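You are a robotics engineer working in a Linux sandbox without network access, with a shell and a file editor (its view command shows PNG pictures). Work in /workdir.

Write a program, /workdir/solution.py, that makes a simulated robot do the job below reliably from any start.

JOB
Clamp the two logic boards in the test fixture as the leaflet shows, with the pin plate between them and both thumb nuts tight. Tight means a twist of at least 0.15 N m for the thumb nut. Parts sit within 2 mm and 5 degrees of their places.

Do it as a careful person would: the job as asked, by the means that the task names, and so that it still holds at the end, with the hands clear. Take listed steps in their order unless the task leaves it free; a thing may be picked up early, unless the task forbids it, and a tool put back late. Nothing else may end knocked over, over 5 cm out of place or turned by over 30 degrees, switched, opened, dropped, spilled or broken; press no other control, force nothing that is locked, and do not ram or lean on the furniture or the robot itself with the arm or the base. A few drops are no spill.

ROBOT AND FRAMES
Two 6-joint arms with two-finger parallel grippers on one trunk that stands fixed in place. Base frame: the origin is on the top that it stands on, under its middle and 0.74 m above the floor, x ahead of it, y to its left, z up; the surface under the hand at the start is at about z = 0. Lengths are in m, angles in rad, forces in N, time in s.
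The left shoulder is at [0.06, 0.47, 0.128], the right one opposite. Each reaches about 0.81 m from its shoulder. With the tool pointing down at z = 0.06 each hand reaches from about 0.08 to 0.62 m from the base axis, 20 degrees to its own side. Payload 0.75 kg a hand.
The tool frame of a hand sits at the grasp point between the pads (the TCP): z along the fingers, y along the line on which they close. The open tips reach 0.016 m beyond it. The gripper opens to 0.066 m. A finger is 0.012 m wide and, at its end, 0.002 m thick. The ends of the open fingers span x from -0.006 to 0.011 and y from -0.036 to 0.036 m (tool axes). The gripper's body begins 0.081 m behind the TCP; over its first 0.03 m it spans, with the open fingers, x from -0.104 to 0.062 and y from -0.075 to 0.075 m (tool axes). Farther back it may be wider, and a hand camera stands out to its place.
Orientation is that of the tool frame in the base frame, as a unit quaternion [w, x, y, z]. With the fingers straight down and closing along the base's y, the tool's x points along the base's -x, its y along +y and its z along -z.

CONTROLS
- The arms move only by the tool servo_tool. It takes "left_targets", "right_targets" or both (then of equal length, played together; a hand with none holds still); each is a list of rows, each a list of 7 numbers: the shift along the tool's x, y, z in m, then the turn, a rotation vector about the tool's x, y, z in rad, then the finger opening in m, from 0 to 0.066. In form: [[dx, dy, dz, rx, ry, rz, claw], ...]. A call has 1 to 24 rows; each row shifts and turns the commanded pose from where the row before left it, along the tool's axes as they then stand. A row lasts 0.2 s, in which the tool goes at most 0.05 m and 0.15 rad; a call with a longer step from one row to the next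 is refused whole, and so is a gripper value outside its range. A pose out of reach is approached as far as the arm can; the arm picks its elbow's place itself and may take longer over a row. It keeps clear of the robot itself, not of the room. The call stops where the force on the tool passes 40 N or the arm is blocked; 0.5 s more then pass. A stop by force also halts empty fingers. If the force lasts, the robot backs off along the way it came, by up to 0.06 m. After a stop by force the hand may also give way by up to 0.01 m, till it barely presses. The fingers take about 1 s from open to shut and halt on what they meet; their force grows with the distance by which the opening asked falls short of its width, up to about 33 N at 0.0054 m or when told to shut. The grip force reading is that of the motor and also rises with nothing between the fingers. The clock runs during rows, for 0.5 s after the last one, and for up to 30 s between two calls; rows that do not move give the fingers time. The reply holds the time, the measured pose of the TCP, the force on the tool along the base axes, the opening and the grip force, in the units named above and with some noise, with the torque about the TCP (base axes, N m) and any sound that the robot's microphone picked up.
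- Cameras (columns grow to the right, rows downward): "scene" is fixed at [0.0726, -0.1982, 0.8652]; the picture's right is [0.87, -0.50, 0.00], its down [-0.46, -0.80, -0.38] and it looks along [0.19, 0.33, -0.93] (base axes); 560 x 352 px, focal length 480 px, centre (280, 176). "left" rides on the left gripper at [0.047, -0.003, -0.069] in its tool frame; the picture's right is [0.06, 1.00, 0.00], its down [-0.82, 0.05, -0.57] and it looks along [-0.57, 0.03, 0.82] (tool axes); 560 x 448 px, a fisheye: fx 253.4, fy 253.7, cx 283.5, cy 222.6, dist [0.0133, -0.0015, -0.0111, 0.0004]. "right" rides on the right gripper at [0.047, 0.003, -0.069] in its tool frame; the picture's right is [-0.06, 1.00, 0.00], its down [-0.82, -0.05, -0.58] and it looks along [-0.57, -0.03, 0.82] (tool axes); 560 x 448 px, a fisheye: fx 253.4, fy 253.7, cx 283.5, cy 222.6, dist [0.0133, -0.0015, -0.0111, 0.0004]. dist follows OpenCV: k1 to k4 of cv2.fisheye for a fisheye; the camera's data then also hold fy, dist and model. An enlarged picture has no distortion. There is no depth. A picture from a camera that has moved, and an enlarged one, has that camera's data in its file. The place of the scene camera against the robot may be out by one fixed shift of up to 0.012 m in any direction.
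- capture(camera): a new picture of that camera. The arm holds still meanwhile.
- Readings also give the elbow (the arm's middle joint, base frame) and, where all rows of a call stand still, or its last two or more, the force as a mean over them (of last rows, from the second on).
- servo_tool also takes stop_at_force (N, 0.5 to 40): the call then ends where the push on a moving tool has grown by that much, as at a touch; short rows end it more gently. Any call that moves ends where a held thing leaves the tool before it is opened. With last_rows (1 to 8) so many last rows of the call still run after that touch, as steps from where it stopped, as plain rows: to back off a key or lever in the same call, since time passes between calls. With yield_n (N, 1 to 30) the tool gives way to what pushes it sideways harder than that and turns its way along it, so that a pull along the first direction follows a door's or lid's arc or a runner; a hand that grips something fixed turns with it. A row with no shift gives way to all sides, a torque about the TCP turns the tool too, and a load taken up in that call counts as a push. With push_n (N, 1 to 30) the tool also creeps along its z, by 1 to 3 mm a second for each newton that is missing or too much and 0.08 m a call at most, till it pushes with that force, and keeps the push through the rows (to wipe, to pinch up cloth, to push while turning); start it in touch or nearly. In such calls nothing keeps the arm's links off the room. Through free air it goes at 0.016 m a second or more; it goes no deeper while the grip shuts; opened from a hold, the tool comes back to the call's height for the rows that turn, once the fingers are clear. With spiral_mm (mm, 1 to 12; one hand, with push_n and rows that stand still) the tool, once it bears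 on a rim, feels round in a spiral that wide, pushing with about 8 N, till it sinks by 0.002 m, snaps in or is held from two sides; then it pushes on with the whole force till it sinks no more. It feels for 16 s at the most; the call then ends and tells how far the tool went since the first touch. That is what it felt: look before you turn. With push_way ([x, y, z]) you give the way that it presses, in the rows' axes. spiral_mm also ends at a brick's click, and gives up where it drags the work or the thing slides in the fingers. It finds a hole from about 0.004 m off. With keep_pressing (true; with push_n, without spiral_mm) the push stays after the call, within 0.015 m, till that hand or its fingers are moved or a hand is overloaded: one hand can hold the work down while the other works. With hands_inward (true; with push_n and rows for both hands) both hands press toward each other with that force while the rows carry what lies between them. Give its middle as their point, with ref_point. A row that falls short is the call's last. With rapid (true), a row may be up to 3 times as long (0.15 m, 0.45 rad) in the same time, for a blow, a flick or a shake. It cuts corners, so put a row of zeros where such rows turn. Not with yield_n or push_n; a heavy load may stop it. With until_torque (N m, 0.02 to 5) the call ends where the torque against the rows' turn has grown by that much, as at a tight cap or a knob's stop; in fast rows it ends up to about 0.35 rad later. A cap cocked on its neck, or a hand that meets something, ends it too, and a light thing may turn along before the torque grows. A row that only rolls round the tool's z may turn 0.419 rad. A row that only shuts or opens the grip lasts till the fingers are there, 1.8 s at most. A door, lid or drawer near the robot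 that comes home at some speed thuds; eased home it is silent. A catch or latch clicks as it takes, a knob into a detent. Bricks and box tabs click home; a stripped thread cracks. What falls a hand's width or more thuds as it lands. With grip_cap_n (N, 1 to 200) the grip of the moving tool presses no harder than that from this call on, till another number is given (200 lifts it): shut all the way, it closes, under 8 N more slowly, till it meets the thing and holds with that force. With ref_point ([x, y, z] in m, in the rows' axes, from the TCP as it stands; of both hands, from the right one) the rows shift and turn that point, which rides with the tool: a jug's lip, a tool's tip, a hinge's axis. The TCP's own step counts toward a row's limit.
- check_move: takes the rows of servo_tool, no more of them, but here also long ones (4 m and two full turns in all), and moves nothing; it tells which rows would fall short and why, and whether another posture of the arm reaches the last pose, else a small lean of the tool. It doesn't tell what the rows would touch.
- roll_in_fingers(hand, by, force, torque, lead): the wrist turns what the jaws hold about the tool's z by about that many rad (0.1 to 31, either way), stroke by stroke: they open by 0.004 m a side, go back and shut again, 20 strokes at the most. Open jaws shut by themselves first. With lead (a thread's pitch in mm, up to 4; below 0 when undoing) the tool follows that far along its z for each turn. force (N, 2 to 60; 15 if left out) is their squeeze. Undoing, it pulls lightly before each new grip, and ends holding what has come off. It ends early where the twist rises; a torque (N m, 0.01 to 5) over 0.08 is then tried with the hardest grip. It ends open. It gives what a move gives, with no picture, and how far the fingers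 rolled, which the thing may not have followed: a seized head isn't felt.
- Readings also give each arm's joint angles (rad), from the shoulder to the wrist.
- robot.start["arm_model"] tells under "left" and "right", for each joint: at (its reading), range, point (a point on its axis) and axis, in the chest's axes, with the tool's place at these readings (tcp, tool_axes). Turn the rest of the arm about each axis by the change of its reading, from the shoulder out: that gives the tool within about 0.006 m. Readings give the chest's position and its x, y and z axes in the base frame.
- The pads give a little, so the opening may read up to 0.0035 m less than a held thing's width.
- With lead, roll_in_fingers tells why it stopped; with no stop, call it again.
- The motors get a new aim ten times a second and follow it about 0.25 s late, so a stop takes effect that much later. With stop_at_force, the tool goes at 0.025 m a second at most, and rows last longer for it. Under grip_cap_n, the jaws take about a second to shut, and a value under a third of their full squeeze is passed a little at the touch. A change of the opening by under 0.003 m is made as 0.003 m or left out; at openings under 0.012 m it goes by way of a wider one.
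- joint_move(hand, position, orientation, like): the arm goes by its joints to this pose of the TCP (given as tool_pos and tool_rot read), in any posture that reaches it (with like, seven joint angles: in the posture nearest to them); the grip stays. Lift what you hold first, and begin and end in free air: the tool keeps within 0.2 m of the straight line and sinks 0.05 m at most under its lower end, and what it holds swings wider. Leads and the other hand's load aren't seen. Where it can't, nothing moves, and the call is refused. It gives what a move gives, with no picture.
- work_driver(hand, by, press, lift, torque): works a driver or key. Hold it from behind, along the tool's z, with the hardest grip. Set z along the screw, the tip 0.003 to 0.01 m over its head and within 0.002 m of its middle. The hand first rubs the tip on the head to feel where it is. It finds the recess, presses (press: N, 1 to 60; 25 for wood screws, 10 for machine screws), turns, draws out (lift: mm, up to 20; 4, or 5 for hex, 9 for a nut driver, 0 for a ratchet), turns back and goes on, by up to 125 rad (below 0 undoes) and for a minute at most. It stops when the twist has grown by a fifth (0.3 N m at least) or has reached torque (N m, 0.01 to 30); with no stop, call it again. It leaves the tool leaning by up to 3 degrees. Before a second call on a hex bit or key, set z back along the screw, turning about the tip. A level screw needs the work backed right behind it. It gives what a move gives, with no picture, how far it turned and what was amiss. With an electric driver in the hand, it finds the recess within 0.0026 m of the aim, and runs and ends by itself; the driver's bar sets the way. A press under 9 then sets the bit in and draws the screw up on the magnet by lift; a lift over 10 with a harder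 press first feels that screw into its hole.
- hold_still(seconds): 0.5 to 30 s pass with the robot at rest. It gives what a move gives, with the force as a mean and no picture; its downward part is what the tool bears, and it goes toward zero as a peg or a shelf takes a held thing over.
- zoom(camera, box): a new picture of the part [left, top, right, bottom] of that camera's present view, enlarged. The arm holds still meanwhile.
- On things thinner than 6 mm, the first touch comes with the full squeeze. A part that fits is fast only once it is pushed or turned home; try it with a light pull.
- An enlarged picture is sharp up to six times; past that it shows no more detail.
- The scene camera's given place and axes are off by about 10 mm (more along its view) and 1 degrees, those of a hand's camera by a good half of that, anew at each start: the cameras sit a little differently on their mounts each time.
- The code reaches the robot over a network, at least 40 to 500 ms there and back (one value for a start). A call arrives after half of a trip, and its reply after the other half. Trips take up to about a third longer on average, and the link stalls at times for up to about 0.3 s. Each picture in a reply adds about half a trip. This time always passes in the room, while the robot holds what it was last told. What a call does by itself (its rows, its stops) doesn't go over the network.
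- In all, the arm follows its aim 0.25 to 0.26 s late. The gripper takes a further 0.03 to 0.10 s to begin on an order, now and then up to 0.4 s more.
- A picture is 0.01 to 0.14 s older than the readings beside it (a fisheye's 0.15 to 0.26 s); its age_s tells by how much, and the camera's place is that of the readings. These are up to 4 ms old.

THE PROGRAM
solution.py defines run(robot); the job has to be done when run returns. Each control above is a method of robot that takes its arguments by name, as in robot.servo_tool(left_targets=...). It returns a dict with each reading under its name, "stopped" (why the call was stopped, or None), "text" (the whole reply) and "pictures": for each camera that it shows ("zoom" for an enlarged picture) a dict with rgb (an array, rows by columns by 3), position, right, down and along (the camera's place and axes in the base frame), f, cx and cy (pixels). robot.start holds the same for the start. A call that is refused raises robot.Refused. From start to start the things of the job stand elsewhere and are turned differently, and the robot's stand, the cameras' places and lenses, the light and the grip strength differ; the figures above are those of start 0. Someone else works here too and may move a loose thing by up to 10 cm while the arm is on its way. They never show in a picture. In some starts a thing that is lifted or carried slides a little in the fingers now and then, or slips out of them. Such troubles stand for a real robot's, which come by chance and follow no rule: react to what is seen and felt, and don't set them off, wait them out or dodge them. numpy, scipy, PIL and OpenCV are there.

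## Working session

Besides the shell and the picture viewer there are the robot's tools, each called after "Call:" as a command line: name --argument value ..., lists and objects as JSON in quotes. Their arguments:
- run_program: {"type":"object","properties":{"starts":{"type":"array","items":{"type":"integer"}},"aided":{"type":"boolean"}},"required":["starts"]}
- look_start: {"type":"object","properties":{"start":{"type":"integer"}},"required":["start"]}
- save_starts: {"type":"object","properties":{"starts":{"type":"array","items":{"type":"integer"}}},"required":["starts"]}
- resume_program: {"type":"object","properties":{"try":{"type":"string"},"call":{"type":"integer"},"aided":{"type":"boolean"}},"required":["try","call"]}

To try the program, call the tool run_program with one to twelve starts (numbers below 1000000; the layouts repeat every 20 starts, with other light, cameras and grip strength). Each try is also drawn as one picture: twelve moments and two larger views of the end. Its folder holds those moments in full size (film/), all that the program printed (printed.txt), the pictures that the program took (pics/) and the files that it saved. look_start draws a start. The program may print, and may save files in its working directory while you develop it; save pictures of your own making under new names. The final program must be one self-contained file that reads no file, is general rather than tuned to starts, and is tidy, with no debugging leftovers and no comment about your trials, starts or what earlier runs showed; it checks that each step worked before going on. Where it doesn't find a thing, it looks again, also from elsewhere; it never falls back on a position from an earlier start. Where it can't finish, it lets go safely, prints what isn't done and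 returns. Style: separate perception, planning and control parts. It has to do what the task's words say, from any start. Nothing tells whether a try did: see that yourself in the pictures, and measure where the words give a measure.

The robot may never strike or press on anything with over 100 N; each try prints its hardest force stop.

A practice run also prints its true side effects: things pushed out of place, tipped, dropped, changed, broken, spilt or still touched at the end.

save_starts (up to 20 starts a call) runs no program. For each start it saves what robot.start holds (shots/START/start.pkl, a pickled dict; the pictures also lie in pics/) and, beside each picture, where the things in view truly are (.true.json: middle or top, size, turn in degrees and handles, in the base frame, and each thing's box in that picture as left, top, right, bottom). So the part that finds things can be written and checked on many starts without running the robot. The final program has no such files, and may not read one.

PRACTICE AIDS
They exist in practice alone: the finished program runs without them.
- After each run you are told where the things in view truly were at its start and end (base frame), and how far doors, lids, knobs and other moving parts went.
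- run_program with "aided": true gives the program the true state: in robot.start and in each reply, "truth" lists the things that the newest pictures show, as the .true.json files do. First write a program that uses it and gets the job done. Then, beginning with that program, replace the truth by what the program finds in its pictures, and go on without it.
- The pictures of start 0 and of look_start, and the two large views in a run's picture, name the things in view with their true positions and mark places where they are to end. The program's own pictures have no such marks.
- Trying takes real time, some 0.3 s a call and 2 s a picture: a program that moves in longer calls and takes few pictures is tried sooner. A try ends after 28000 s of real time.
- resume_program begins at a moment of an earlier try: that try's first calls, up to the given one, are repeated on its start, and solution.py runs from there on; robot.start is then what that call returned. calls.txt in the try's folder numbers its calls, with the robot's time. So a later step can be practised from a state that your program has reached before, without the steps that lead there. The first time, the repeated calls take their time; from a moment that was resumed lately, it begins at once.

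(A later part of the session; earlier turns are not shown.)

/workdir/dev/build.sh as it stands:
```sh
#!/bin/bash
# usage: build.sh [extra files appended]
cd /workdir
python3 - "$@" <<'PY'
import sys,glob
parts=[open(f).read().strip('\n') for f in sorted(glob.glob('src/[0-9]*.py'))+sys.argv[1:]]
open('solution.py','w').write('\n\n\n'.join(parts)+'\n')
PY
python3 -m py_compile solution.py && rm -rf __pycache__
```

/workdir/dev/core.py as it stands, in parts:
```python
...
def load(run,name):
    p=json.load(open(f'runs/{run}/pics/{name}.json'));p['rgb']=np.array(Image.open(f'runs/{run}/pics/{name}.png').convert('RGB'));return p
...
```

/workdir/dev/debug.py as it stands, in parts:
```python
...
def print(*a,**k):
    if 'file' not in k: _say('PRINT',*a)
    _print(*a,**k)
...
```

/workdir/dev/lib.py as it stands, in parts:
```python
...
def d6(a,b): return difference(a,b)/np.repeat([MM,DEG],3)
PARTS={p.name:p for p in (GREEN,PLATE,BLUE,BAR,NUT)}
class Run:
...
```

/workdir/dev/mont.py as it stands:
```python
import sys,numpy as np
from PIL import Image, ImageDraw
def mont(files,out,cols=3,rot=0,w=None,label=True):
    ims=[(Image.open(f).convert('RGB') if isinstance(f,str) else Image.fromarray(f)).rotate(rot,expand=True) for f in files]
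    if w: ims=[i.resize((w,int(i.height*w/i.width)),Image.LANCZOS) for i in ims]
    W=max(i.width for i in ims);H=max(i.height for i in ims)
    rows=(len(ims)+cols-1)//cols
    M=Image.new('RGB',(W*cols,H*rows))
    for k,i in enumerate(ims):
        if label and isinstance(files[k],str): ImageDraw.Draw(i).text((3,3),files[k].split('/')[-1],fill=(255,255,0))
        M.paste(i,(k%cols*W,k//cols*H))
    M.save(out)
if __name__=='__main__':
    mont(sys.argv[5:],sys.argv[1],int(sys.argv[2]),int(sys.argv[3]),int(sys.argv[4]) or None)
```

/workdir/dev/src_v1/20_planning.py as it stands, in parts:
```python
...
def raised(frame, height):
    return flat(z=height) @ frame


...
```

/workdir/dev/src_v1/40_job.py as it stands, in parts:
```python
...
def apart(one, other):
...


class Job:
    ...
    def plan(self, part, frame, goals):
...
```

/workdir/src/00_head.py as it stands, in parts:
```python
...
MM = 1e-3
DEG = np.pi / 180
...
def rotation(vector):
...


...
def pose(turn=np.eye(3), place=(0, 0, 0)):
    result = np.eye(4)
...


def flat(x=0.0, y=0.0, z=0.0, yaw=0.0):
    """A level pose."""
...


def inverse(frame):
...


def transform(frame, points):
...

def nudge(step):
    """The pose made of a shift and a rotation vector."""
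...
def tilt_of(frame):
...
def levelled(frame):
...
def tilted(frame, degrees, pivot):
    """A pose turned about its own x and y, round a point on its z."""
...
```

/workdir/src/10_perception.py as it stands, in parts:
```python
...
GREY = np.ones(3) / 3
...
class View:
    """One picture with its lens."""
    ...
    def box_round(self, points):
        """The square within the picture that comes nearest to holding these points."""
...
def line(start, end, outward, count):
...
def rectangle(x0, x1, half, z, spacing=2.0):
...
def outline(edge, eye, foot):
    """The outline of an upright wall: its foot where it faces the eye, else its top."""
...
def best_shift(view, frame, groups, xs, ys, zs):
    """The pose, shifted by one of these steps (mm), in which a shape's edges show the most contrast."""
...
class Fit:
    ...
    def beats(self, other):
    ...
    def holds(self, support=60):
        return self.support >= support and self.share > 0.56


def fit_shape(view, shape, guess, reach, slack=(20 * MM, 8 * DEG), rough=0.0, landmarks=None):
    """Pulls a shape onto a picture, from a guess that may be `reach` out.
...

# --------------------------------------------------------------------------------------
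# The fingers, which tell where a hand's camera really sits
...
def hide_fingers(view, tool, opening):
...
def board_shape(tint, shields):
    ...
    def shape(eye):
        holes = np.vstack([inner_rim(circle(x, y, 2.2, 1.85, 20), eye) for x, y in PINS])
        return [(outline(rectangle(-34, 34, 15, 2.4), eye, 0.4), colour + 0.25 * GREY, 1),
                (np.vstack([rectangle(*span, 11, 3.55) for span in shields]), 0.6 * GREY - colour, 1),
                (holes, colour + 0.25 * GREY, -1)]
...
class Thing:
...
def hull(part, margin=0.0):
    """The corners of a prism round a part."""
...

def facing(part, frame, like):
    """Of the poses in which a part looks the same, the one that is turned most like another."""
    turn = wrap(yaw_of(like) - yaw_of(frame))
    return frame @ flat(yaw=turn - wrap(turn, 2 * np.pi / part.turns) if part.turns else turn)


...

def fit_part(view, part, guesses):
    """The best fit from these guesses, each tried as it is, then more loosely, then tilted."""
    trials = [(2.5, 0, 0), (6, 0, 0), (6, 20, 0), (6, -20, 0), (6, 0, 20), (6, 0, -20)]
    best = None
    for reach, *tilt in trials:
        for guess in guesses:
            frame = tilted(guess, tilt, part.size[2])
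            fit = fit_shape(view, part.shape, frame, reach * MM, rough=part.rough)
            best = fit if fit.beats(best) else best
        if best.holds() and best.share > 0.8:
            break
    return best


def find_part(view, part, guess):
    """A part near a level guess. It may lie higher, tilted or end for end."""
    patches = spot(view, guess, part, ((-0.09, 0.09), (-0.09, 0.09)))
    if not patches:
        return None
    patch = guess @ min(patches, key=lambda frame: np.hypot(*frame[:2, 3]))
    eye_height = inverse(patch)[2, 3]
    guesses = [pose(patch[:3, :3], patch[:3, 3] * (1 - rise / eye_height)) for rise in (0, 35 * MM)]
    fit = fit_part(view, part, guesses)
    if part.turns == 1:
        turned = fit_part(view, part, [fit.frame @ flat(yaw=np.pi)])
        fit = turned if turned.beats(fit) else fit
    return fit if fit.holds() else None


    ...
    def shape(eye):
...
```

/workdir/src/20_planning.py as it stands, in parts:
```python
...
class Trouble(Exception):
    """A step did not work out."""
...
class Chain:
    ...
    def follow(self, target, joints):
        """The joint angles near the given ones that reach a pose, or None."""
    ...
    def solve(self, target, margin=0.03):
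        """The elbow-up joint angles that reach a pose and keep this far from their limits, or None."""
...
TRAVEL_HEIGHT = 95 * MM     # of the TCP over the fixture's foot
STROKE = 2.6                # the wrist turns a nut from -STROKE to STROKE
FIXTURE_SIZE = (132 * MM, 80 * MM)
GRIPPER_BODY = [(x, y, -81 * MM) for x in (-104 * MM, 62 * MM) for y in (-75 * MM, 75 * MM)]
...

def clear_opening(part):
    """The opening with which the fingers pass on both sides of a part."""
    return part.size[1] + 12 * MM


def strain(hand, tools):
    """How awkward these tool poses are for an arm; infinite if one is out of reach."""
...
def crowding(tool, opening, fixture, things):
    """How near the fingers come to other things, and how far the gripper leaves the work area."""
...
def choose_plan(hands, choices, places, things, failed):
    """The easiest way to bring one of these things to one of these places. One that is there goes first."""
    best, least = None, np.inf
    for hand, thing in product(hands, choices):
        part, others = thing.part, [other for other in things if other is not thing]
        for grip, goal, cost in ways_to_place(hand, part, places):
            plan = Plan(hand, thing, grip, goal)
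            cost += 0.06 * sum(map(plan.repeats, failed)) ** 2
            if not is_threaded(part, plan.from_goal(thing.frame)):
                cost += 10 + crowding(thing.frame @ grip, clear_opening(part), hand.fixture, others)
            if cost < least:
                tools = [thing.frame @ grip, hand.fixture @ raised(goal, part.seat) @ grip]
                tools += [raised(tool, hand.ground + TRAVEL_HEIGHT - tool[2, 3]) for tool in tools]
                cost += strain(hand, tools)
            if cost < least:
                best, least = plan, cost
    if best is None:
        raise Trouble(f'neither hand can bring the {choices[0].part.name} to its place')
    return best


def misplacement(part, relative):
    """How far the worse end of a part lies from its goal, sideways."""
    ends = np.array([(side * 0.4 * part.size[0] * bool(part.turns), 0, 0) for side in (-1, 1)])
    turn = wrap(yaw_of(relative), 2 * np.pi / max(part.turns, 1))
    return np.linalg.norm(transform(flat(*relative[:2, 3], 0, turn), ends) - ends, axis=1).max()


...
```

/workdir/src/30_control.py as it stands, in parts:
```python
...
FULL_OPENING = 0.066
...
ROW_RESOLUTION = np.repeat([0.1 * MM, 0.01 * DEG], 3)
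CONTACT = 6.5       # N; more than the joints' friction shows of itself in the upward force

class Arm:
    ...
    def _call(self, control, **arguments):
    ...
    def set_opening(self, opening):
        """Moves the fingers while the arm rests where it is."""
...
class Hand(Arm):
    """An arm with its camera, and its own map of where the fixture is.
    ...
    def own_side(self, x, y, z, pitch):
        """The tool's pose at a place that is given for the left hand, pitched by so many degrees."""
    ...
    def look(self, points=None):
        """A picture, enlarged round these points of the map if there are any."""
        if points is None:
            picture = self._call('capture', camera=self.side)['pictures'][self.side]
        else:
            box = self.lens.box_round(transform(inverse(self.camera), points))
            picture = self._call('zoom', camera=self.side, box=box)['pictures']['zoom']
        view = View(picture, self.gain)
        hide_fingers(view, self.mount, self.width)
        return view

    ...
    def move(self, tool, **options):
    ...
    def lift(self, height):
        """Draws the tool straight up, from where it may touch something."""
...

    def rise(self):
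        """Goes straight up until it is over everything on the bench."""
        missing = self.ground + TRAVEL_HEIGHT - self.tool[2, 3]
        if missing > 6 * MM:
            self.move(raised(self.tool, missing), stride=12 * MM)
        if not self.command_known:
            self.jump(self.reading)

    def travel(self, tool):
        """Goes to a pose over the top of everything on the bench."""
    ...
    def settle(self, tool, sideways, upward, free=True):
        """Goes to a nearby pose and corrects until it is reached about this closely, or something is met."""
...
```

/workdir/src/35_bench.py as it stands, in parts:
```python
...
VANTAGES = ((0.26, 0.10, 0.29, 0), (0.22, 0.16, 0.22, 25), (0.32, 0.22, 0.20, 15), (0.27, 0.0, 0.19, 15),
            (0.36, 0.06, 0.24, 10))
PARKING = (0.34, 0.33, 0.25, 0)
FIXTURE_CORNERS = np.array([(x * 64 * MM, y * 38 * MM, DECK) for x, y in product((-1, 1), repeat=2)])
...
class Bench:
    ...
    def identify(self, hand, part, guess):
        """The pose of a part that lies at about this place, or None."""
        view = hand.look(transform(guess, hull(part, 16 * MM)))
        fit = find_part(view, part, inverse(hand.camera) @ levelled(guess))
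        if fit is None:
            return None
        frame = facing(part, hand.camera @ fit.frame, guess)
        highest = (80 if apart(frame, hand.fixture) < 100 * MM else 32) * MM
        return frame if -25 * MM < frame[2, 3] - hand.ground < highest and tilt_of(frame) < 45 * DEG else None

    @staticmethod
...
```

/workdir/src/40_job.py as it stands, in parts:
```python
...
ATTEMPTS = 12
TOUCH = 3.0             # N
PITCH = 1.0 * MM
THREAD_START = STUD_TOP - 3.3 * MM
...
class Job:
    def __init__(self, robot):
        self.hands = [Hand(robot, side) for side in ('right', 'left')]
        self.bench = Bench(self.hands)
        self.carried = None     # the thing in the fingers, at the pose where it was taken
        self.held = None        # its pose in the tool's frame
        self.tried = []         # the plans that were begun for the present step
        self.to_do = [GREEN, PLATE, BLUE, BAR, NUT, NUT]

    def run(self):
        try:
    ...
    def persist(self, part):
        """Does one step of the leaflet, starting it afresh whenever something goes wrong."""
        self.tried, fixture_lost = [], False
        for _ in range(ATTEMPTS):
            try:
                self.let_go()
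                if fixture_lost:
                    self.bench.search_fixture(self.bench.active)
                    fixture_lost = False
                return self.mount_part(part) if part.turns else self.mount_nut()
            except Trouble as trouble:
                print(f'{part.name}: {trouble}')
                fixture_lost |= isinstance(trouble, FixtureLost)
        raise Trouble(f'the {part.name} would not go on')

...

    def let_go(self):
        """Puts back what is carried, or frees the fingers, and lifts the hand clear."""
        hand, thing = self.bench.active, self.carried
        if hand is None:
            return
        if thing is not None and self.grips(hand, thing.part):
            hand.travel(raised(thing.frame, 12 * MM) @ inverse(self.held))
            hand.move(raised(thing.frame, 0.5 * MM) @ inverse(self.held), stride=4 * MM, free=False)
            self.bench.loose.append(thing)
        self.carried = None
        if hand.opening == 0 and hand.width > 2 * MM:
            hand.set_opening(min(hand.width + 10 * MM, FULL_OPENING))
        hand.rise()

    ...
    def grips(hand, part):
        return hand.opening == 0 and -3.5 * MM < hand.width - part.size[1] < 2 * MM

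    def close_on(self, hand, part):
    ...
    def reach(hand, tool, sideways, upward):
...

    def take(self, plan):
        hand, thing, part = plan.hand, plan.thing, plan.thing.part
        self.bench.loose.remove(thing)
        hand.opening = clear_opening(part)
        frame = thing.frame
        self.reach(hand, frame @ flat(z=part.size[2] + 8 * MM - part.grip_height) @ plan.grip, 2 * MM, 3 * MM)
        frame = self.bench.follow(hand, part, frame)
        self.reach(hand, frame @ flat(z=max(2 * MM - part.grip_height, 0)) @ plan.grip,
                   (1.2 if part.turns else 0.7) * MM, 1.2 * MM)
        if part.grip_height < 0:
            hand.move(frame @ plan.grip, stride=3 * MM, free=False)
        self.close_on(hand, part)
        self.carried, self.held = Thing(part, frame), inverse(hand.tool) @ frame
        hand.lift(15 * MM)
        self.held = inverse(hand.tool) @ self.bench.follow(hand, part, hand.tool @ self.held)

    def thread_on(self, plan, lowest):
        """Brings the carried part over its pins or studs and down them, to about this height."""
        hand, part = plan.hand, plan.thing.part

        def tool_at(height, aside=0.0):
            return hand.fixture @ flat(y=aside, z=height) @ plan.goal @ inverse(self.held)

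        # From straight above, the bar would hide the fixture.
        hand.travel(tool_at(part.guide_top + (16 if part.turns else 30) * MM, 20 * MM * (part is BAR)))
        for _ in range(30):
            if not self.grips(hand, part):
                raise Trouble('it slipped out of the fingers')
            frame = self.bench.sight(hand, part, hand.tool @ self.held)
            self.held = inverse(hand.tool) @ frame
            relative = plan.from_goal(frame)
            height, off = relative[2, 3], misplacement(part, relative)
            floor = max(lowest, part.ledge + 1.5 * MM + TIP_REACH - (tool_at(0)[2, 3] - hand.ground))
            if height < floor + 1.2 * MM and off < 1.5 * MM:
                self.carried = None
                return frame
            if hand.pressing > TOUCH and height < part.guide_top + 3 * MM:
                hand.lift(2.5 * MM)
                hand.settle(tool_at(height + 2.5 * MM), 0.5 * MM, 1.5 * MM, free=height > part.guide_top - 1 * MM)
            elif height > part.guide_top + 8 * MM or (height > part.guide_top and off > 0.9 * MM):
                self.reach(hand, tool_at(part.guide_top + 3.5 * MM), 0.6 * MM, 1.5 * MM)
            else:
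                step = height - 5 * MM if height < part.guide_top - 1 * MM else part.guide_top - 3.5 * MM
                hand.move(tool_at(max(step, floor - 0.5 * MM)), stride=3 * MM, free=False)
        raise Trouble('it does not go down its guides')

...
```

View /workdir/pics/a.png

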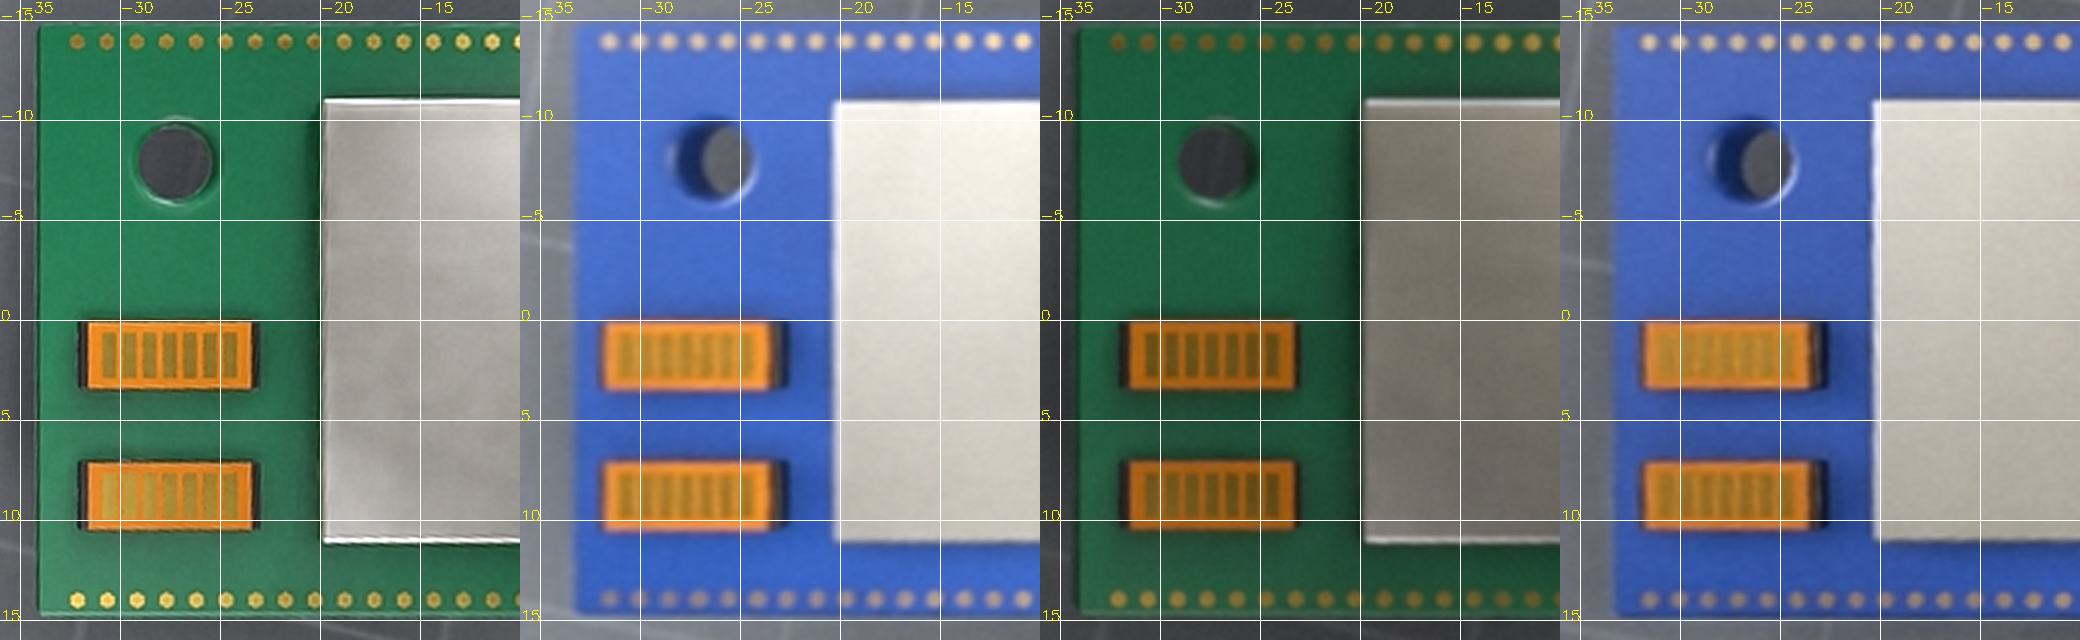

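```bash
cd /workdir && python3 - <<'EOF'
p='src/10_perception.py';s=open(p).read()
s=s.replace('''        return [(outline(rectangle(-34, 34, 15, 2.4), eye, 0.4), colour + 0.25 * GREY, 1),
''','''        ports = np.vstack([line((-31, y, 3.3), (-24, y, 3.3), (0, side, 0), 7)
                           for y, side in ((0, -1), (3.5, 1), (7, -1), (10.5, 1))])
        return [(outline(rectangle(-34, 34, 15, 2.4), eye, 0.4), colour + 0.25 * GREY, 1),
                (ports, (1, -0.2, -0.8), 1),
''')
s=s.replace('''def facing(part, frame, like):''','''def middle_of(part, frame):
    return transform(frame, (0, 0, part.size[2] / 2))


def facing(part, frame, like):''')
open(p,'w').write(s)

p='src/20_planning.py';s=open(p).read()
s=s.replace('''FIXTURE_SIZE =''','''MOST_LEAN = 20 * DEG        # of the gripper over the bench, so that its body clears the studs
FIXTURE_SIZE =''')
s=s.replace('''def clear_opening(part):''','''def gripped_as(part, frame):
    """The pose that the grip assumes for a part: its own, or if it leans too far, one round its lower edge."""
    axis = np.cross(frame[:3, 2], (0, 0, 1))
    turn = rotation(axis / (np.linalg.norm(axis) + 1e-9) * max(tilt_of(frame) - MOST_LEAN, 0)) @ frame[:3, :3]
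    depth = part.size[2] / 2 + part.size[1] / 2 * abs(turn[:, 2] @ frame[:3, 1])
    return pose(turn, middle_of(part, frame)) @ flat(z=-depth)


def clear_opening(part):''')
s=s.replace('''        part, others = thing.part, [other for other in things if other is not thing]
''','''        part, others = thing.part, [other for other in things if other is not thing]
        start = gripped_as(part, thing.frame)
''')
s=s.replace("crowding(thing.frame @ grip,","crowding(start @ grip,").replace("tools = [thing.frame @ grip,","tools = [start @ grip,")
s=s.replace('''def misplacement(part, relative):''','''def release_pose(plan, held, place):
    """The tool's pose, turned as for the planned grip, that brings the middle of a held part to a place."""
    part, tool = plan.thing.part, place @ plan.grip
    return pose(place=middle_of(part, place) - middle_of(part, tool @ held)) @ tool


def misplacement(part, relative):''')
open(p,'w').write(s)

p='src/30_control.py';s=open(p).read()
s=s.replace('''CONTACT = 6.5       # N;''','''TOUCH = 3.0         # N
CONTACT = 6.5       # N;''')
s=s.replace('''            picture = self._call('capture', camera=self.side)['pictures'][self.side]
        else:
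            box = self.lens.box_round(transform(inverse(self.camera), points))
            picture = self._call('zoom', camera=self.side, box=box)['pictures']['zoom']
        view = View(picture, self.gain)
''','''            reply = self._call('capture', camera=self.side)
        else:
            reply = self._call('zoom', camera=self.side, box=self.lens.box_round(transform(inverse(self.camera), points)))
        self.width = reply[self.side + '_grip_width']
        view = View(reply['pictures'][self.side if points is None else 'zoom'], self.gain)
''')
s=s.replace('''    def rise(self):''','''    def lower(self, tool):
        """Goes along the tool's z to a nearby pose in short steps. Tells whether it met nothing."""
        for rest in np.arange((inverse(self.tool) @ tool)[2, 3] - 3.5 * MM, -3.5 * MM, -3.5 * MM):
            self.move(tool @ flat(z=-max(rest, 0)), stride=3 * MM, free=False)
            if self.pressing > TOUCH:
                return False
        return True

    def rise(self):''')
open(p,'w').write(s)

p='src/35_bench.py';s=open(p).read()
s=s.replace("(0.36, 0.06, 0.24, 10))","(0.33, 0.12, 0.27, 0))")
s=s.replace('''PARKING =''','''WORK_DEPTH = 0.14       # ahead of the fixture; beyond it, a drawing on the leaflet could pass for a part
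PARKING =''')
s=s.replace('''        highest = (80 if apart(frame, hand.fixture) < 100 * MM else 32) * MM
        return frame if -25 * MM < frame[2, 3] - hand.ground < highest and tilt_of(frame) < 45 * DEG else None
''','''        if frame[0, 3] > hand.fixture[0, 3] + WORK_DEPTH:
            share, height, tilt = 0.85, 12 * MM, 10 * DEG
        else:
            share, height, tilt = 0.65, (80 if apart(frame, hand.fixture) < 100 * MM else 32) * MM, 60 * DEG
        likely = fit.share > share and -25 * MM < frame[2, 3] - hand.ground < height and tilt_of(frame) < tilt
        return frame if likely else None
''')
open(p,'w').write(s)

p='src/40_job.py';s=open(p).read()
s=s.replace("TOUCH = 3.0             # N\n","")
s=s.replace('''        self.carried = None     # the thing in the fingers, at the pose where it was taken
        self.held = None        # its pose in the tool's frame
        self.tried = []         # the plans that were begun for the present step
''','''        self.tried = []         # the plans that were begun for the present step
        self.home = None        # where the part of this step last lay level
        self.held = None        # its pose in the tool's frame while it is carried
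''')
s=s.replace("self.tried, fixture_lost = [], False","self.tried, self.home, fixture_lost = [], None, False")
a=s.index("    def let_go(self):");b=s.index("    # ------",a)
s=s[:a]+'''    def let_go(self):
        """Puts down what is carried, frees the fingers and lifts the hand clear."""
        hand = self.bench.active
        if hand is None:
            return
        if self.held is not None and self.grips(hand, self.tried[-1].thing.part):
            self.put_down(self.tried[-1])
        self.held = None
        if hand.opening == 0 and hand.width > 2 * MM:
            hand.set_opening(min(hand.width + 10 * MM, FULL_OPENING))
        hand.rise()

'''+s[b:]
s=s.replace("-3.5 * MM < hand.width - part.size[1] < 2 * MM","0.8 * part.size[1] < hand.width < part.size[1] + 2 * MM")
a=s.index("    def take(self, plan):");b=s.index("    def thread_on")
s=s[:a]+'''    def take(self, plan):
        """Grips a loose part, lifts it a little and measures how it lies in the fingers."""
        hand, thing, part = plan.hand, plan.thing, plan.thing.part
        self.bench.loose.remove(thing)
        hand.opening = clear_opening(part)
        base = gripped_as(part, thing.frame)
        top = 2 * transform(inverse(base), middle_of(part, thing.frame))[2]
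        self.reach(hand, base @ flat(z=top + 8 * MM - part.grip_height) @ plan.grip, 2 * MM, 3 * MM)
        thing.frame = self.bench.follow(hand, part, thing.frame)
        if self.home is None or (tilt_of(thing.frame) < 6 * DEG and thing.frame[2, 3] < hand.ground + 14 * MM):
            self.home = levelled(thing.frame)
        base = gripped_as(part, thing.frame)
        if part.turns:
            hand.settle(base @ flat(z=2 * MM - part.grip_height) @ plan.grip, 1.2 * MM, 1.2 * MM)
            if hand.blocked or not hand.lower(base @ plan.grip):
                hand.opening = part.size[1] + 3 * MM
                hand.lower(base @ plan.grip)
        else:
            self.reach(hand, base @ plan.grip, 0.7 * MM, 1.2 * MM)
        self.close_on(hand, part)
        self.held = inverse(hand.tool) @ thing.frame
        self.held[1, 3] -= middle_of(part, self.held)[1]
        hand.lift(15 * MM)
        self.held = inverse(hand.tool) @ self.bench.follow(hand, part, hand.tool @ self.held)
        if tilt_of(plan.grip @ self.held) > 8 * DEG or (plan.grip @ self.held)[2, 3] < -8 * MM:
            raise Trouble('it sits badly in the fingers')

    def put_down(self, plan):
        """Sets the carried part down where it last lay level, or else where it was taken."""
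        hand, thing, part = plan.hand, plan.thing, plan.thing.part
        place = facing(part, self.home, thing.frame)
        if np.isinf(strain(hand, [release_pose(plan, self.held, raised(place, rise)) for rise in (0, TRAVEL_HEIGHT)])):
            place = levelled(thing.frame)
        tool = release_pose(plan, self.held, place)
        overhang = place[2, 3] - transform(tool @ self.held, hull(part))[:, 2].min()
        hand.travel(tool @ flat(z=-overhang - 7 * MM))
        hand.lower(tool)
        self.bench.loose.append(Thing(part, place))

'''+s[b:]
s=s.replace('''                self.carried = None
                return frame''','''                self.held = None
                return frame''')
open(p,'w').write(s)
EOF
grep -n "carried" src/*.py; python3 - <<'EOF'
exec(open('/workdir/dev/lib.py').read())
r=Run('025_start13');print([k for k in next(c for c in r.calls if c[0]=='zoom')[2]],[k for k in next(c for c in r.calls if c[0]=='capture')[2]])
st=pickle.load(open('shots/0/start.pkl','rb'))
class R: start=st
h=Hand(R,'left');print(h.chain.solve(h.own_side(*VANTAGES[-1])))
for name in ('025_start13','024_start12','025_start17'):
  r=Run(name)
  for i,e in enumerate(r.log):
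    if e[0]=='fit_part' and 'board' in e[3][0] and ('identify' in e[6] or i%5==0):
        f=fit_part(r.view(i),PARTS[e[3][0]],e[3][1]);print(e[3][0][:5],e[1],e[5][1],f.support,round(f.share,2),round(np.linalg.norm(d6(f.frame,e[5][0])[:3]),2),end=' | ')
EOF
```

```text
src/40_job.py:19:        self.held = None        # its pose in the tool's frame while it is carried
src/40_job.py:60:        """Puts down what is carried, frees the fingers and lifts the hand clear."""
src/40_job.py:136:        """Sets the carried part down where it last lay level, or else where it was taken."""
src/40_job.py:148:        """Brings the carried part over its pins or studs and down them, to about this height."""
['stopped', 'text', '0.97 times; it has an f, cx and cy of its own', 'pictures'] ['stopped', 'text', 'taken', 'pictures']
[0.91 0.32 0.99 0.   1.83 0.91]
green 5 162 169 0.75 0.12 | green 5 183 208 0.92 0.13 | blue  7 197 225 1.0 0.01 | blue  7 154 160 0.71 0.01 | green 16 196 223 0.99 0.01 | green 16 178 181 0.8 0.02 | green 17 197 225 1.0 0.05 | green 17 178 181 0.8 0.01 | green 19 164 188 0.92 0.01 | green 21 155 160 0.71 1.64 | green 21 172 200 0.88 0.07 | green 22 172 199 0.88 0.07 | green 22 159 162 0.72 0.02 | green 23 177 75 0.33 8.89 | green 25 180 207 0.92 0.03 | green 25 168 171 0.76 0.01 | green 27 149 176 0.89 0.02 | green 32 163 190 0.97 0.0 | green 42 176 204 0.92 0.0 | green 5 163 164 0.73 0.04 | green 5 182 211 0.93 0.11 | blue  7 197 225 1.0 0.07 | blue  7 155 159 0.71 0.06 | green 21 190 218 0.97 0.03 | green 21 175 177 0.79 0.0 | green 22 180 207 0.92 0.02 | green 32 150 173 0.85 0.0 | blue  55 196 224 1.0 0.02 | blue  55 154 158 0.7 0.01 | blue  60 163 192 0.95 0.0 | green 5 172 175 0.77 0.02 | green 5 193 220 0.97 0.12 | blue  7 198 226 1.0 0.12 | blue  7 154 159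 0.71 0.04 | green 17 183 211 0.93 0.06 | green 17 164 166 0.74 0.04 | green 21 171 176 0.78 0.07 | green 21 190 219 0.97 0.07 | green 22 182 210 0.93 0.02 | green 22 163 166 0.74 0.02 | green 24 155 190 0.93 0.22 | green 29 154 188 0.93 0.19 | blue  59 197 225 1.0 0.01 | blue  59 153 157 0.7 0.01 | blue  61 174 202 0.99 0.01 | blue  63 198 225 1.0 0.09 | blue  63 154 159 0.7 0.02 | blue  64 197 225 1.0 0.02 | blue  64 155 159 0.71 0.01 | blue  65 196 224 1.0 0.0 | blue  75 168 196 0.87 0.01 | 
```

```bash
cd /workdir && python3 - <<'EOF'
p='src/30_control.py';s=open(p).read()
a=s.index("            reply = self._call('capture'");b=s.index("        hide_fingers(view, self.mount")
s=s[:a]+'''            picture = self._call('capture', camera=self.side)['pictures'][self.side]
        else:
            box = self.lens.box_round(transform(inverse(self.camera), points))
            picture = self._call('zoom', camera=self.side, box=box)['pictures']['zoom']
        view = View(picture, self.gain)
'''+s[b:]
open(p,'w').write(s)
p='src/10_perception.py';s=open(p).read()
a=s.index("def fit_part(");b=s.index("def find_part")
s=s[:a]+'''def fit_part(view, part, guesses):
    """The best fit from these guesses, each tried as it is, then shifted, then also tilted."""
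    best, steps = None, np.arange(-10, 10.1)
    for trial, tilt in enumerate([(0, 0), (0, 0), (22, 0), (-22, 0), (0, 22), (0, -22)]):
        for guess in guesses:
            frame = tilted(guess, tilt, part.size[2])
            if trial:
                frame = best_shift(view, frame, part.shape(inverse(frame)[:3, 3] / MM), steps, steps, 0)
            fit = fit_shape(view, part.shape, frame, (5 if trial else 2.5) * MM, rough=part.rough)
            best = fit if fit.beats(best) else best
        if best.holds() and best.share > 0.8:
            break
    return best


'''+s[b:]
open(p,'w').write(s)
EOF
cat > dev/fpstat.py <<'EOF'
exec(open('/workdir/dev/lib.py').read())
import time
rng=np.random.default_rng(0);n=bad=0;t=time.time()
for name in sys.argv[3:]:
    r=Run(name)
    for i,e in enumerate(r.log):
        if e[0]!='fit_part' or (i%int(sys.argv[1]) and e[5][2]>.8): continue
        P=PARTS[e[3][0]];amp=float(sys.argv[2])
        g=[x@nudge(np.r_[rng.uniform(-1,1,3)*6*MM,rng.uniform(-1,1,3)*4*DEG]*amp) for x in e[3][1]]
        f=fit_part(r.view(i),P,g);d=d6(e[5][0],f.frame);n+=1
        if e[5][2]>.8 and (np.linalg.norm(d[:3])>1.5 or f.share<e[5][2]-.12) or e[5][2]<.8 and f.share>.8 and np.linalg.norm(d[:3])>1.5: bad+=1;print(name,i,P.name,e[6][-20:],round(e[5][2],2),round(f.share,2),d)
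print(n,bad,(time.time()-t)/n)
EOF
python3 dev/fpstat.py 2 1 025_start13 025_start17 025_start18 024_start12 024_start13
```

```text
025_start13 26 green logic board take/follow 0.49 0.88 [-0.01  3.71  0.02  0.19  0.07  0.26]
025_start18 2 green logic board y/identify/find_part 0.84 0.79 [ 2.    1.06 -2.67  1.51  0.55  0.19]
024_start13 90 thumb nut take/follow 0.87 0.58 [  5.24  -7.23  -5.45 -15.69  -9.78   6.58]
024_start13 112 thumb nut take/follow 0.88 0.63 [-4.5   0.2  -4.53  3.38  5.83 -3.13]
242 4 0.08603661217965371
```

```bash
cd /workdir && sed -i 's/self.share > 0.56/self.share > 0.6/; s|part.shape(inverse(frame)\[:3, 3\] / MM), steps, steps, 0)|part.shape(inverse(frame)[:3, 3] / MM), steps, steps, (0, -4, 4))|' src/10_perception.py && python3 dev/fpstat.py 2 1 025_start13 025_start17 025_start18 024_start12 024_start13; dev/build.sh dev/debug.py dev/inject.py
```

```text
025_start13 26 green logic board take/follow 0.49 0.88 [-0.01  3.71  0.02  0.21  0.07  0.27]
025_start18 2 green logic board y/identify/find_part 0.84 0.79 [ 2.    1.06 -2.67  1.52  0.51  0.16]
024_start13 90 thumb nut take/follow 0.87 0.53 [ 6.17 -7.58 -9.44 -9.31 -9.59  3.77]
242 3 0.1248065115006502
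```

Call:
run_program --starts '[13,18,19,1]'

```text
start 13: the program ran to its end; ended at 221 s after 125 calls; force stops 0; side effects: none; picture: runs/026_start13/film.png
truly, at the start (base frame, m): green logic board middle [0.185, 0.175, 0.016], turned -104.0 degrees; pin plate middle [0.172, -0.12, 0.017], turned -69.0 degrees; blue logic board middle [0.272, -0.125, 0.016], turned -12.0 degrees; pressure bar middle [0.27, 0.195, 0.018], turned -81.0 degrees; thumb nut middle [0.3, 0.06, 0.014], turned 90.0 degrees; thumb nut middle [0.316, 0.001, 0.014], turned -115.0 degrees; test fixture leaflet middle [0.486, 0.057, 0.133], turned -94.0 degrees; test fixture middle [0.205, 0.025, 0.035], turned -90.0 degrees; grey job board middle [0.23, 0.025, 0.007], turned -90.0 degrees
truly, at the end (base frame, m): green logic board middle [0.184, 0.106, 0.008], turned -179.0 degrees; pin plate middle [0.172, -0.12, 0.017], turned -69.0 degrees; blue logic board middle [0.272, -0.125, 0.016], turned -12.0 degrees; pressure bar middle [0.27, 0.195, 0.018], turned -81.0 degrees; thumb nut middle [0.3, 0.06, 0.014], turned 90.0 degrees; thumb nut middle [0.316, 0.001, 0.014], turned -115.0 degrees; pencil middle [0.553, -0.369, 0.089], turned -29.0 degrees; pen middle [0.556, -0.4, 0.075], turned 29.0 degrees; marker pen middle [0.583, -0.368, 0.072], turned 17.0 degrees; pen middle [0.579, -0.413, 0.075], turned 91.0 degrees; pen middle [0.605, -0.371, 0.075], turned -152.0 degrees; pencil middle [0.608, -0.4, 0.089], turned 150.0 degrees; pen pot middle [0.581, -0.385, 0.049], turned -90.0 degrees; test fixture leaflet middle [0.486, 0.057, 0.133], turned -94.0 degrees; duct tape middle [0.55, -0.51, 0.024], turned -90.0 degrees; tissue box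 middle [0.55, 0.555, 0.085], turned -82.0 degrees
green logic board: INJECTED drop mid
green logic board: something is in the way
green logic board: something is in the way
green logic board: something is in the way
green logic board: something is in the way
green logic board: something is in the way
green logic board: something is in the way
green logic board: something is in the way
green logic board: something is in the way
green logic board: something is in the way
green logic board: something is in the way
green logic board: something is in the way
Gave up: the green logic board would not go on. Not done: green logic board, pin plate, blue logic board, pressure bar, thumb nut, thumb nut

start 18: the program ran to its end; ended at 709 s after 490 calls; force stops 0; side effects: none; picture: runs/026_start18/film.png
truly, at the start (base frame, m): green logic board middle [0.135, 0.175, 0.016], turned -104.0 degrees; pin plate middle [0.122, -0.12, 0.017], turned -69.0 degrees; blue logic board middle [0.222, -0.125, 0.016], turned -12.0 degrees; pressure bar middle [0.22, 0.195, 0.018], turned -81.0 degrees; thumb nut middle [0.262, 0.053, 0.014], turned 110.0 degrees; thumb nut middle [0.25, -0.01, 0.014], turned 90.0 degrees; test fixture leaflet middle [0.441, 0.043, 0.133], turned -96.0 degrees; test fixture middle [0.155, 0.025, 0.035], turned -90.0 degrees; grey job board middle [0.18, 0.025, 0.007], turned -90.0 degrees; pen middle [0.506, -0.4, 0.075], turned 29.0 degrees
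truly, at the end (base frame, m): green logic board middle [0.155, 0.025, 0.036], turned -90.0 degrees; pin plate middle [0.163, -0.083, 0.009], turned -78.0 degrees; blue logic board middle [0.223, -0.125, 0.016], turned -12.0 degrees; pressure bar middle [0.22, 0.195, 0.018], turned -81.0 degrees; thumb nut middle [0.262, 0.053, 0.014], turned 110.0 degrees; thumb nut middle [0.25, -0.01, 0.014], turned 90.0 degrees; pencil middle [0.503, -0.369, 0.089], turned -29.0 degrees; pen middle [0.506, -0.4, 0.075], turned 29.0 degrees; marker pen middle [0.533, -0.368, 0.072], turned 17.0 degrees; pen middle [0.529, -0.413, 0.075], turned 91.0 degrees; pen middle [0.555, -0.371, 0.075], turned -152.0 degrees; pencil middle [0.558, -0.4, 0.089], turned 150.0 degrees; pen pot middle [0.531, -0.385, 0.049], turned -90.0 degrees; tissue box middle [0.5, 0.555, 0.085], turned -82.0 degrees; duct tape middle [0.5, -0.51, 0.024], turned -90.0 degrees; test fixture leaflet middle [0.441, 0.043, 0.133], turned -96.0 degrees
green logic board: INJECTED drop mid
pin plate: INJECTED drop mid
pin plate: the pin plate is nowhere to be seen
pin plate: the pin plate is nowhere to be seen
pin plate: the pin plate is nowhere to be seen
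pin plate: the pin plate is nowhere to be seen
pin plate: the pin plate is nowhere to be seen
pin plate: the pin plate is nowhere to be seen
pin plate: the pin plate is nowhere to be seen
pin plate: the pin plate is nowhere to be seen
pin plate: the pin plate is nowhere to be seen
pin plate: the pin plate is nowhere to be seen
pin plate: the pin plate is nowhere to be seen
Gave up: the pin plate would not go on. Not done: pin plate, blue logic board, pressure bar, thumb nut, thumb nut

start 19: the program ran to its end; ended at 530 s after 352 calls; force stops 0; side effects: none; picture: runs/026_start19/film.png
truly, at the start (base frame, m): green logic board middle [0.185, 0.125, 0.016], turned -104.0 degrees; pin plate middle [0.172, -0.17, 0.017], turned -69.0 degrees; blue logic board middle [0.272, -0.175, 0.016], turned -12.0 degrees; pressure bar middle [0.27, 0.145, 0.018], turned -81.0 degrees; thumb nut middle [0.292, 0.036, 0.014], turned -130.0 degrees; thumb nut middle [0.286, -0.088, 0.014], turned -161.0 degrees; test fixture leaflet middle [0.488, -0.088, 0.133], turned -89.0 degrees; test fixture middle [0.205, -0.025, 0.035], turned -90.0 degrees; grey job board middle [0.23, -0.025, 0.007], turned -90.0 degrees; pencil middle [0.553, -0.419, 0.089], turned -29.0 degrees; pen middle [0.556, -0.45, 0.075], turned 29.0 degrees; pen pot middle [0.581, -0.435, 0.049], turned -90.0 degrees; pen middle [0.579, -0.463, 0.075], turned 91.0 degrees; pencil middle [0.608, -0.45, 0.089], turned 150.0 degrees
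truly, at the end (base frame, m): green logic board middle [0.205, -0.025, 0.036], turned -90.0 degrees; pin plate middle [0.125, -0.092, 0.025], turned -18.0 degrees; blue logic board middle [0.272, -0.175, 0.016], turned -12.0 degrees; pressure bar middle [0.27, 0.145, 0.018], turned -81.0 degrees; thumb nut middle [0.292, 0.036, 0.014], turned -130.0 degrees; thumb nut middle [0.286, -0.088, 0.014], turned -161.0 degrees; pencil middle [0.553, -0.419, 0.089], turned -29.0 degrees; pen middle [0.556, -0.45, 0.075], turned 29.0 degrees; marker pen middle [0.583, -0.418, 0.072], turned 17.0 degrees; test fixture leaflet middle [0.488, -0.088, 0.133], turned -89.0 degrees; pen middle [0.579, -0.463, 0.075], turned 91.0 degrees; pen middle [0.605, -0.421, 0.075], turned -152.0 degrees; tissue box middle [0.55, 0.505, 0.085], turned -82.0 degrees; pencil middle [0.608, -0.45, 0.089], turned 150.0 degrees; pen pot middle [0.581, -0.435, 0.049], turned -90.0 degrees; duct tape middle [0.55, -0.56, 0.024], turned -90.0 degrees
green logic board: INJECTED drop top
pin plate: INJECTED drop mid
pin plate: the pin plate is nowhere to be seen
pin plate: the pin plate is nowhere to be seen
pin plate: the pin plate is nowhere to be seen
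pin plate: the pin plate is nowhere to be seen
pin plate: the pin plate is nowhere to be seen
pin plate: the pin plate is nowhere to be seen
pin plate: the pin plate is nowhere to be seen
pin plate: the pin plate is nowhere to be seen
pin plate: the pin plate is nowhere to be seen
pin plate: the pin plate is nowhere to be seen
pin plate: the pin plate is nowhere to be seen
Gave up: the pin plate would not go on. Not done: pin plate, blue logic board, pressure bar, thumb nut, thumb nut

start 1: the program ran to its end; ended at 1007 s after 672 calls; force stops 0; side effects: none; picture: runs/026_start1/film.png
truly, at the start (base frame, m): green logic board middle [0.185, 0.125, 0.016], turned -104.0 degrees; pin plate middle [0.172, -0.17, 0.017], turned -69.0 degrees; blue logic board middle [0.272, -0.175, 0.016], turned -12.0 degrees; pressure bar middle [0.27, 0.145, 0.018], turned -81.0 degrees; thumb nut middle [0.287, 0.01, 0.014], turned 124.0 degrees; thumb nut middle [0.3, -0.06, 0.014], turned 90.0 degrees; test fixture leaflet middle [0.477, -0.108, 0.133], turned -92.0 degrees; test fixture middle [0.205, -0.025, 0.035], turned -90.0 degrees; grey job board middle [0.23, -0.025, 0.007], turned -90.0 degrees; pencil middle [0.553, -0.419, 0.089], turned -29.0 degrees; pen middle [0.556, -0.45, 0.075], turned 29.0 degrees; marker pen middle [0.583, -0.418, 0.072], turned 17.0 degrees; pen middle [0.605, -0.421, 0.075], turned -152.0 degrees
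truly, at the end (base frame, m): pin plate middle [0.205, -0.025, 0.041], turned -90.0 degrees; blue logic board middle [0.205, -0.025, 0.045], turned -90.0 degrees; pressure bar middle [0.205, -0.024, 0.052], turned -90.0 degrees; thumb nut middle [0.205, 0.027, 0.063], turned -52.0 degrees; thumb nut middle [0.289, -0.025, 0.014], turned -128.0 degrees; pencil middle [0.553, -0.419, 0.089], turned -29.0 degrees; pen middle [0.556, -0.45, 0.075], turned 29.0 degrees; test fixture leaflet middle [0.477, -0.108, 0.133], turned -92.0 degrees; marker pen middle [0.583, -0.418, 0.072], turned 17.0 degrees; pen middle [0.58, -0.462, 0.075], turned 91.0 degrees; tissue box middle [0.55, 0.505, 0.085], turned -82.0 degrees; pen middle [0.605, -0.421, 0.075], turned -152.0 degrees; pencil middle [0.608, -0.45, 0.089], turned 150.0 degrees; pen pot middle [0.581, -0.434, 0.049], turned -90.0 degrees; duct tape middle [0.55, -0.56, 0.024], turned -90.0 degrees; test fixture middle [0.205, -0.025, 0.035], turned -90.0 degrees
green logic board: INJECTED drop mid
pin plate: INJECTED drop top
blue logic board: INJECTED drop top
pressure bar: INJECTED drop top
thumb nut: INJECTED drop mid
thumb nut: lost sight of the thumb nut
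thumb nut: something is in the way
thumb nut: the left arm stopped in row 7 (left hand): the held thing left the tool; the commanded pose is now the measured one
thumb nut: something is in the way
thumb nut: something is in the way
thumb nut: lost sight of the thumb nut
thumb nut: something is in the way
thumb nut: a pose is out of reach
thumb nut: something is in the way
thumb nut: something is in the way
thumb nut: lost sight of the thumb nut
thumb nut: lost sight of the thumb nut
thumb nut: something is in the way
thumb nut: a pose is out of reach
thumb nut: lost sight of the thumb nut
thumb nut: lost sight of the thumb nut
Gave up: the thumb nut would not go on. Not done: thumb nut
```

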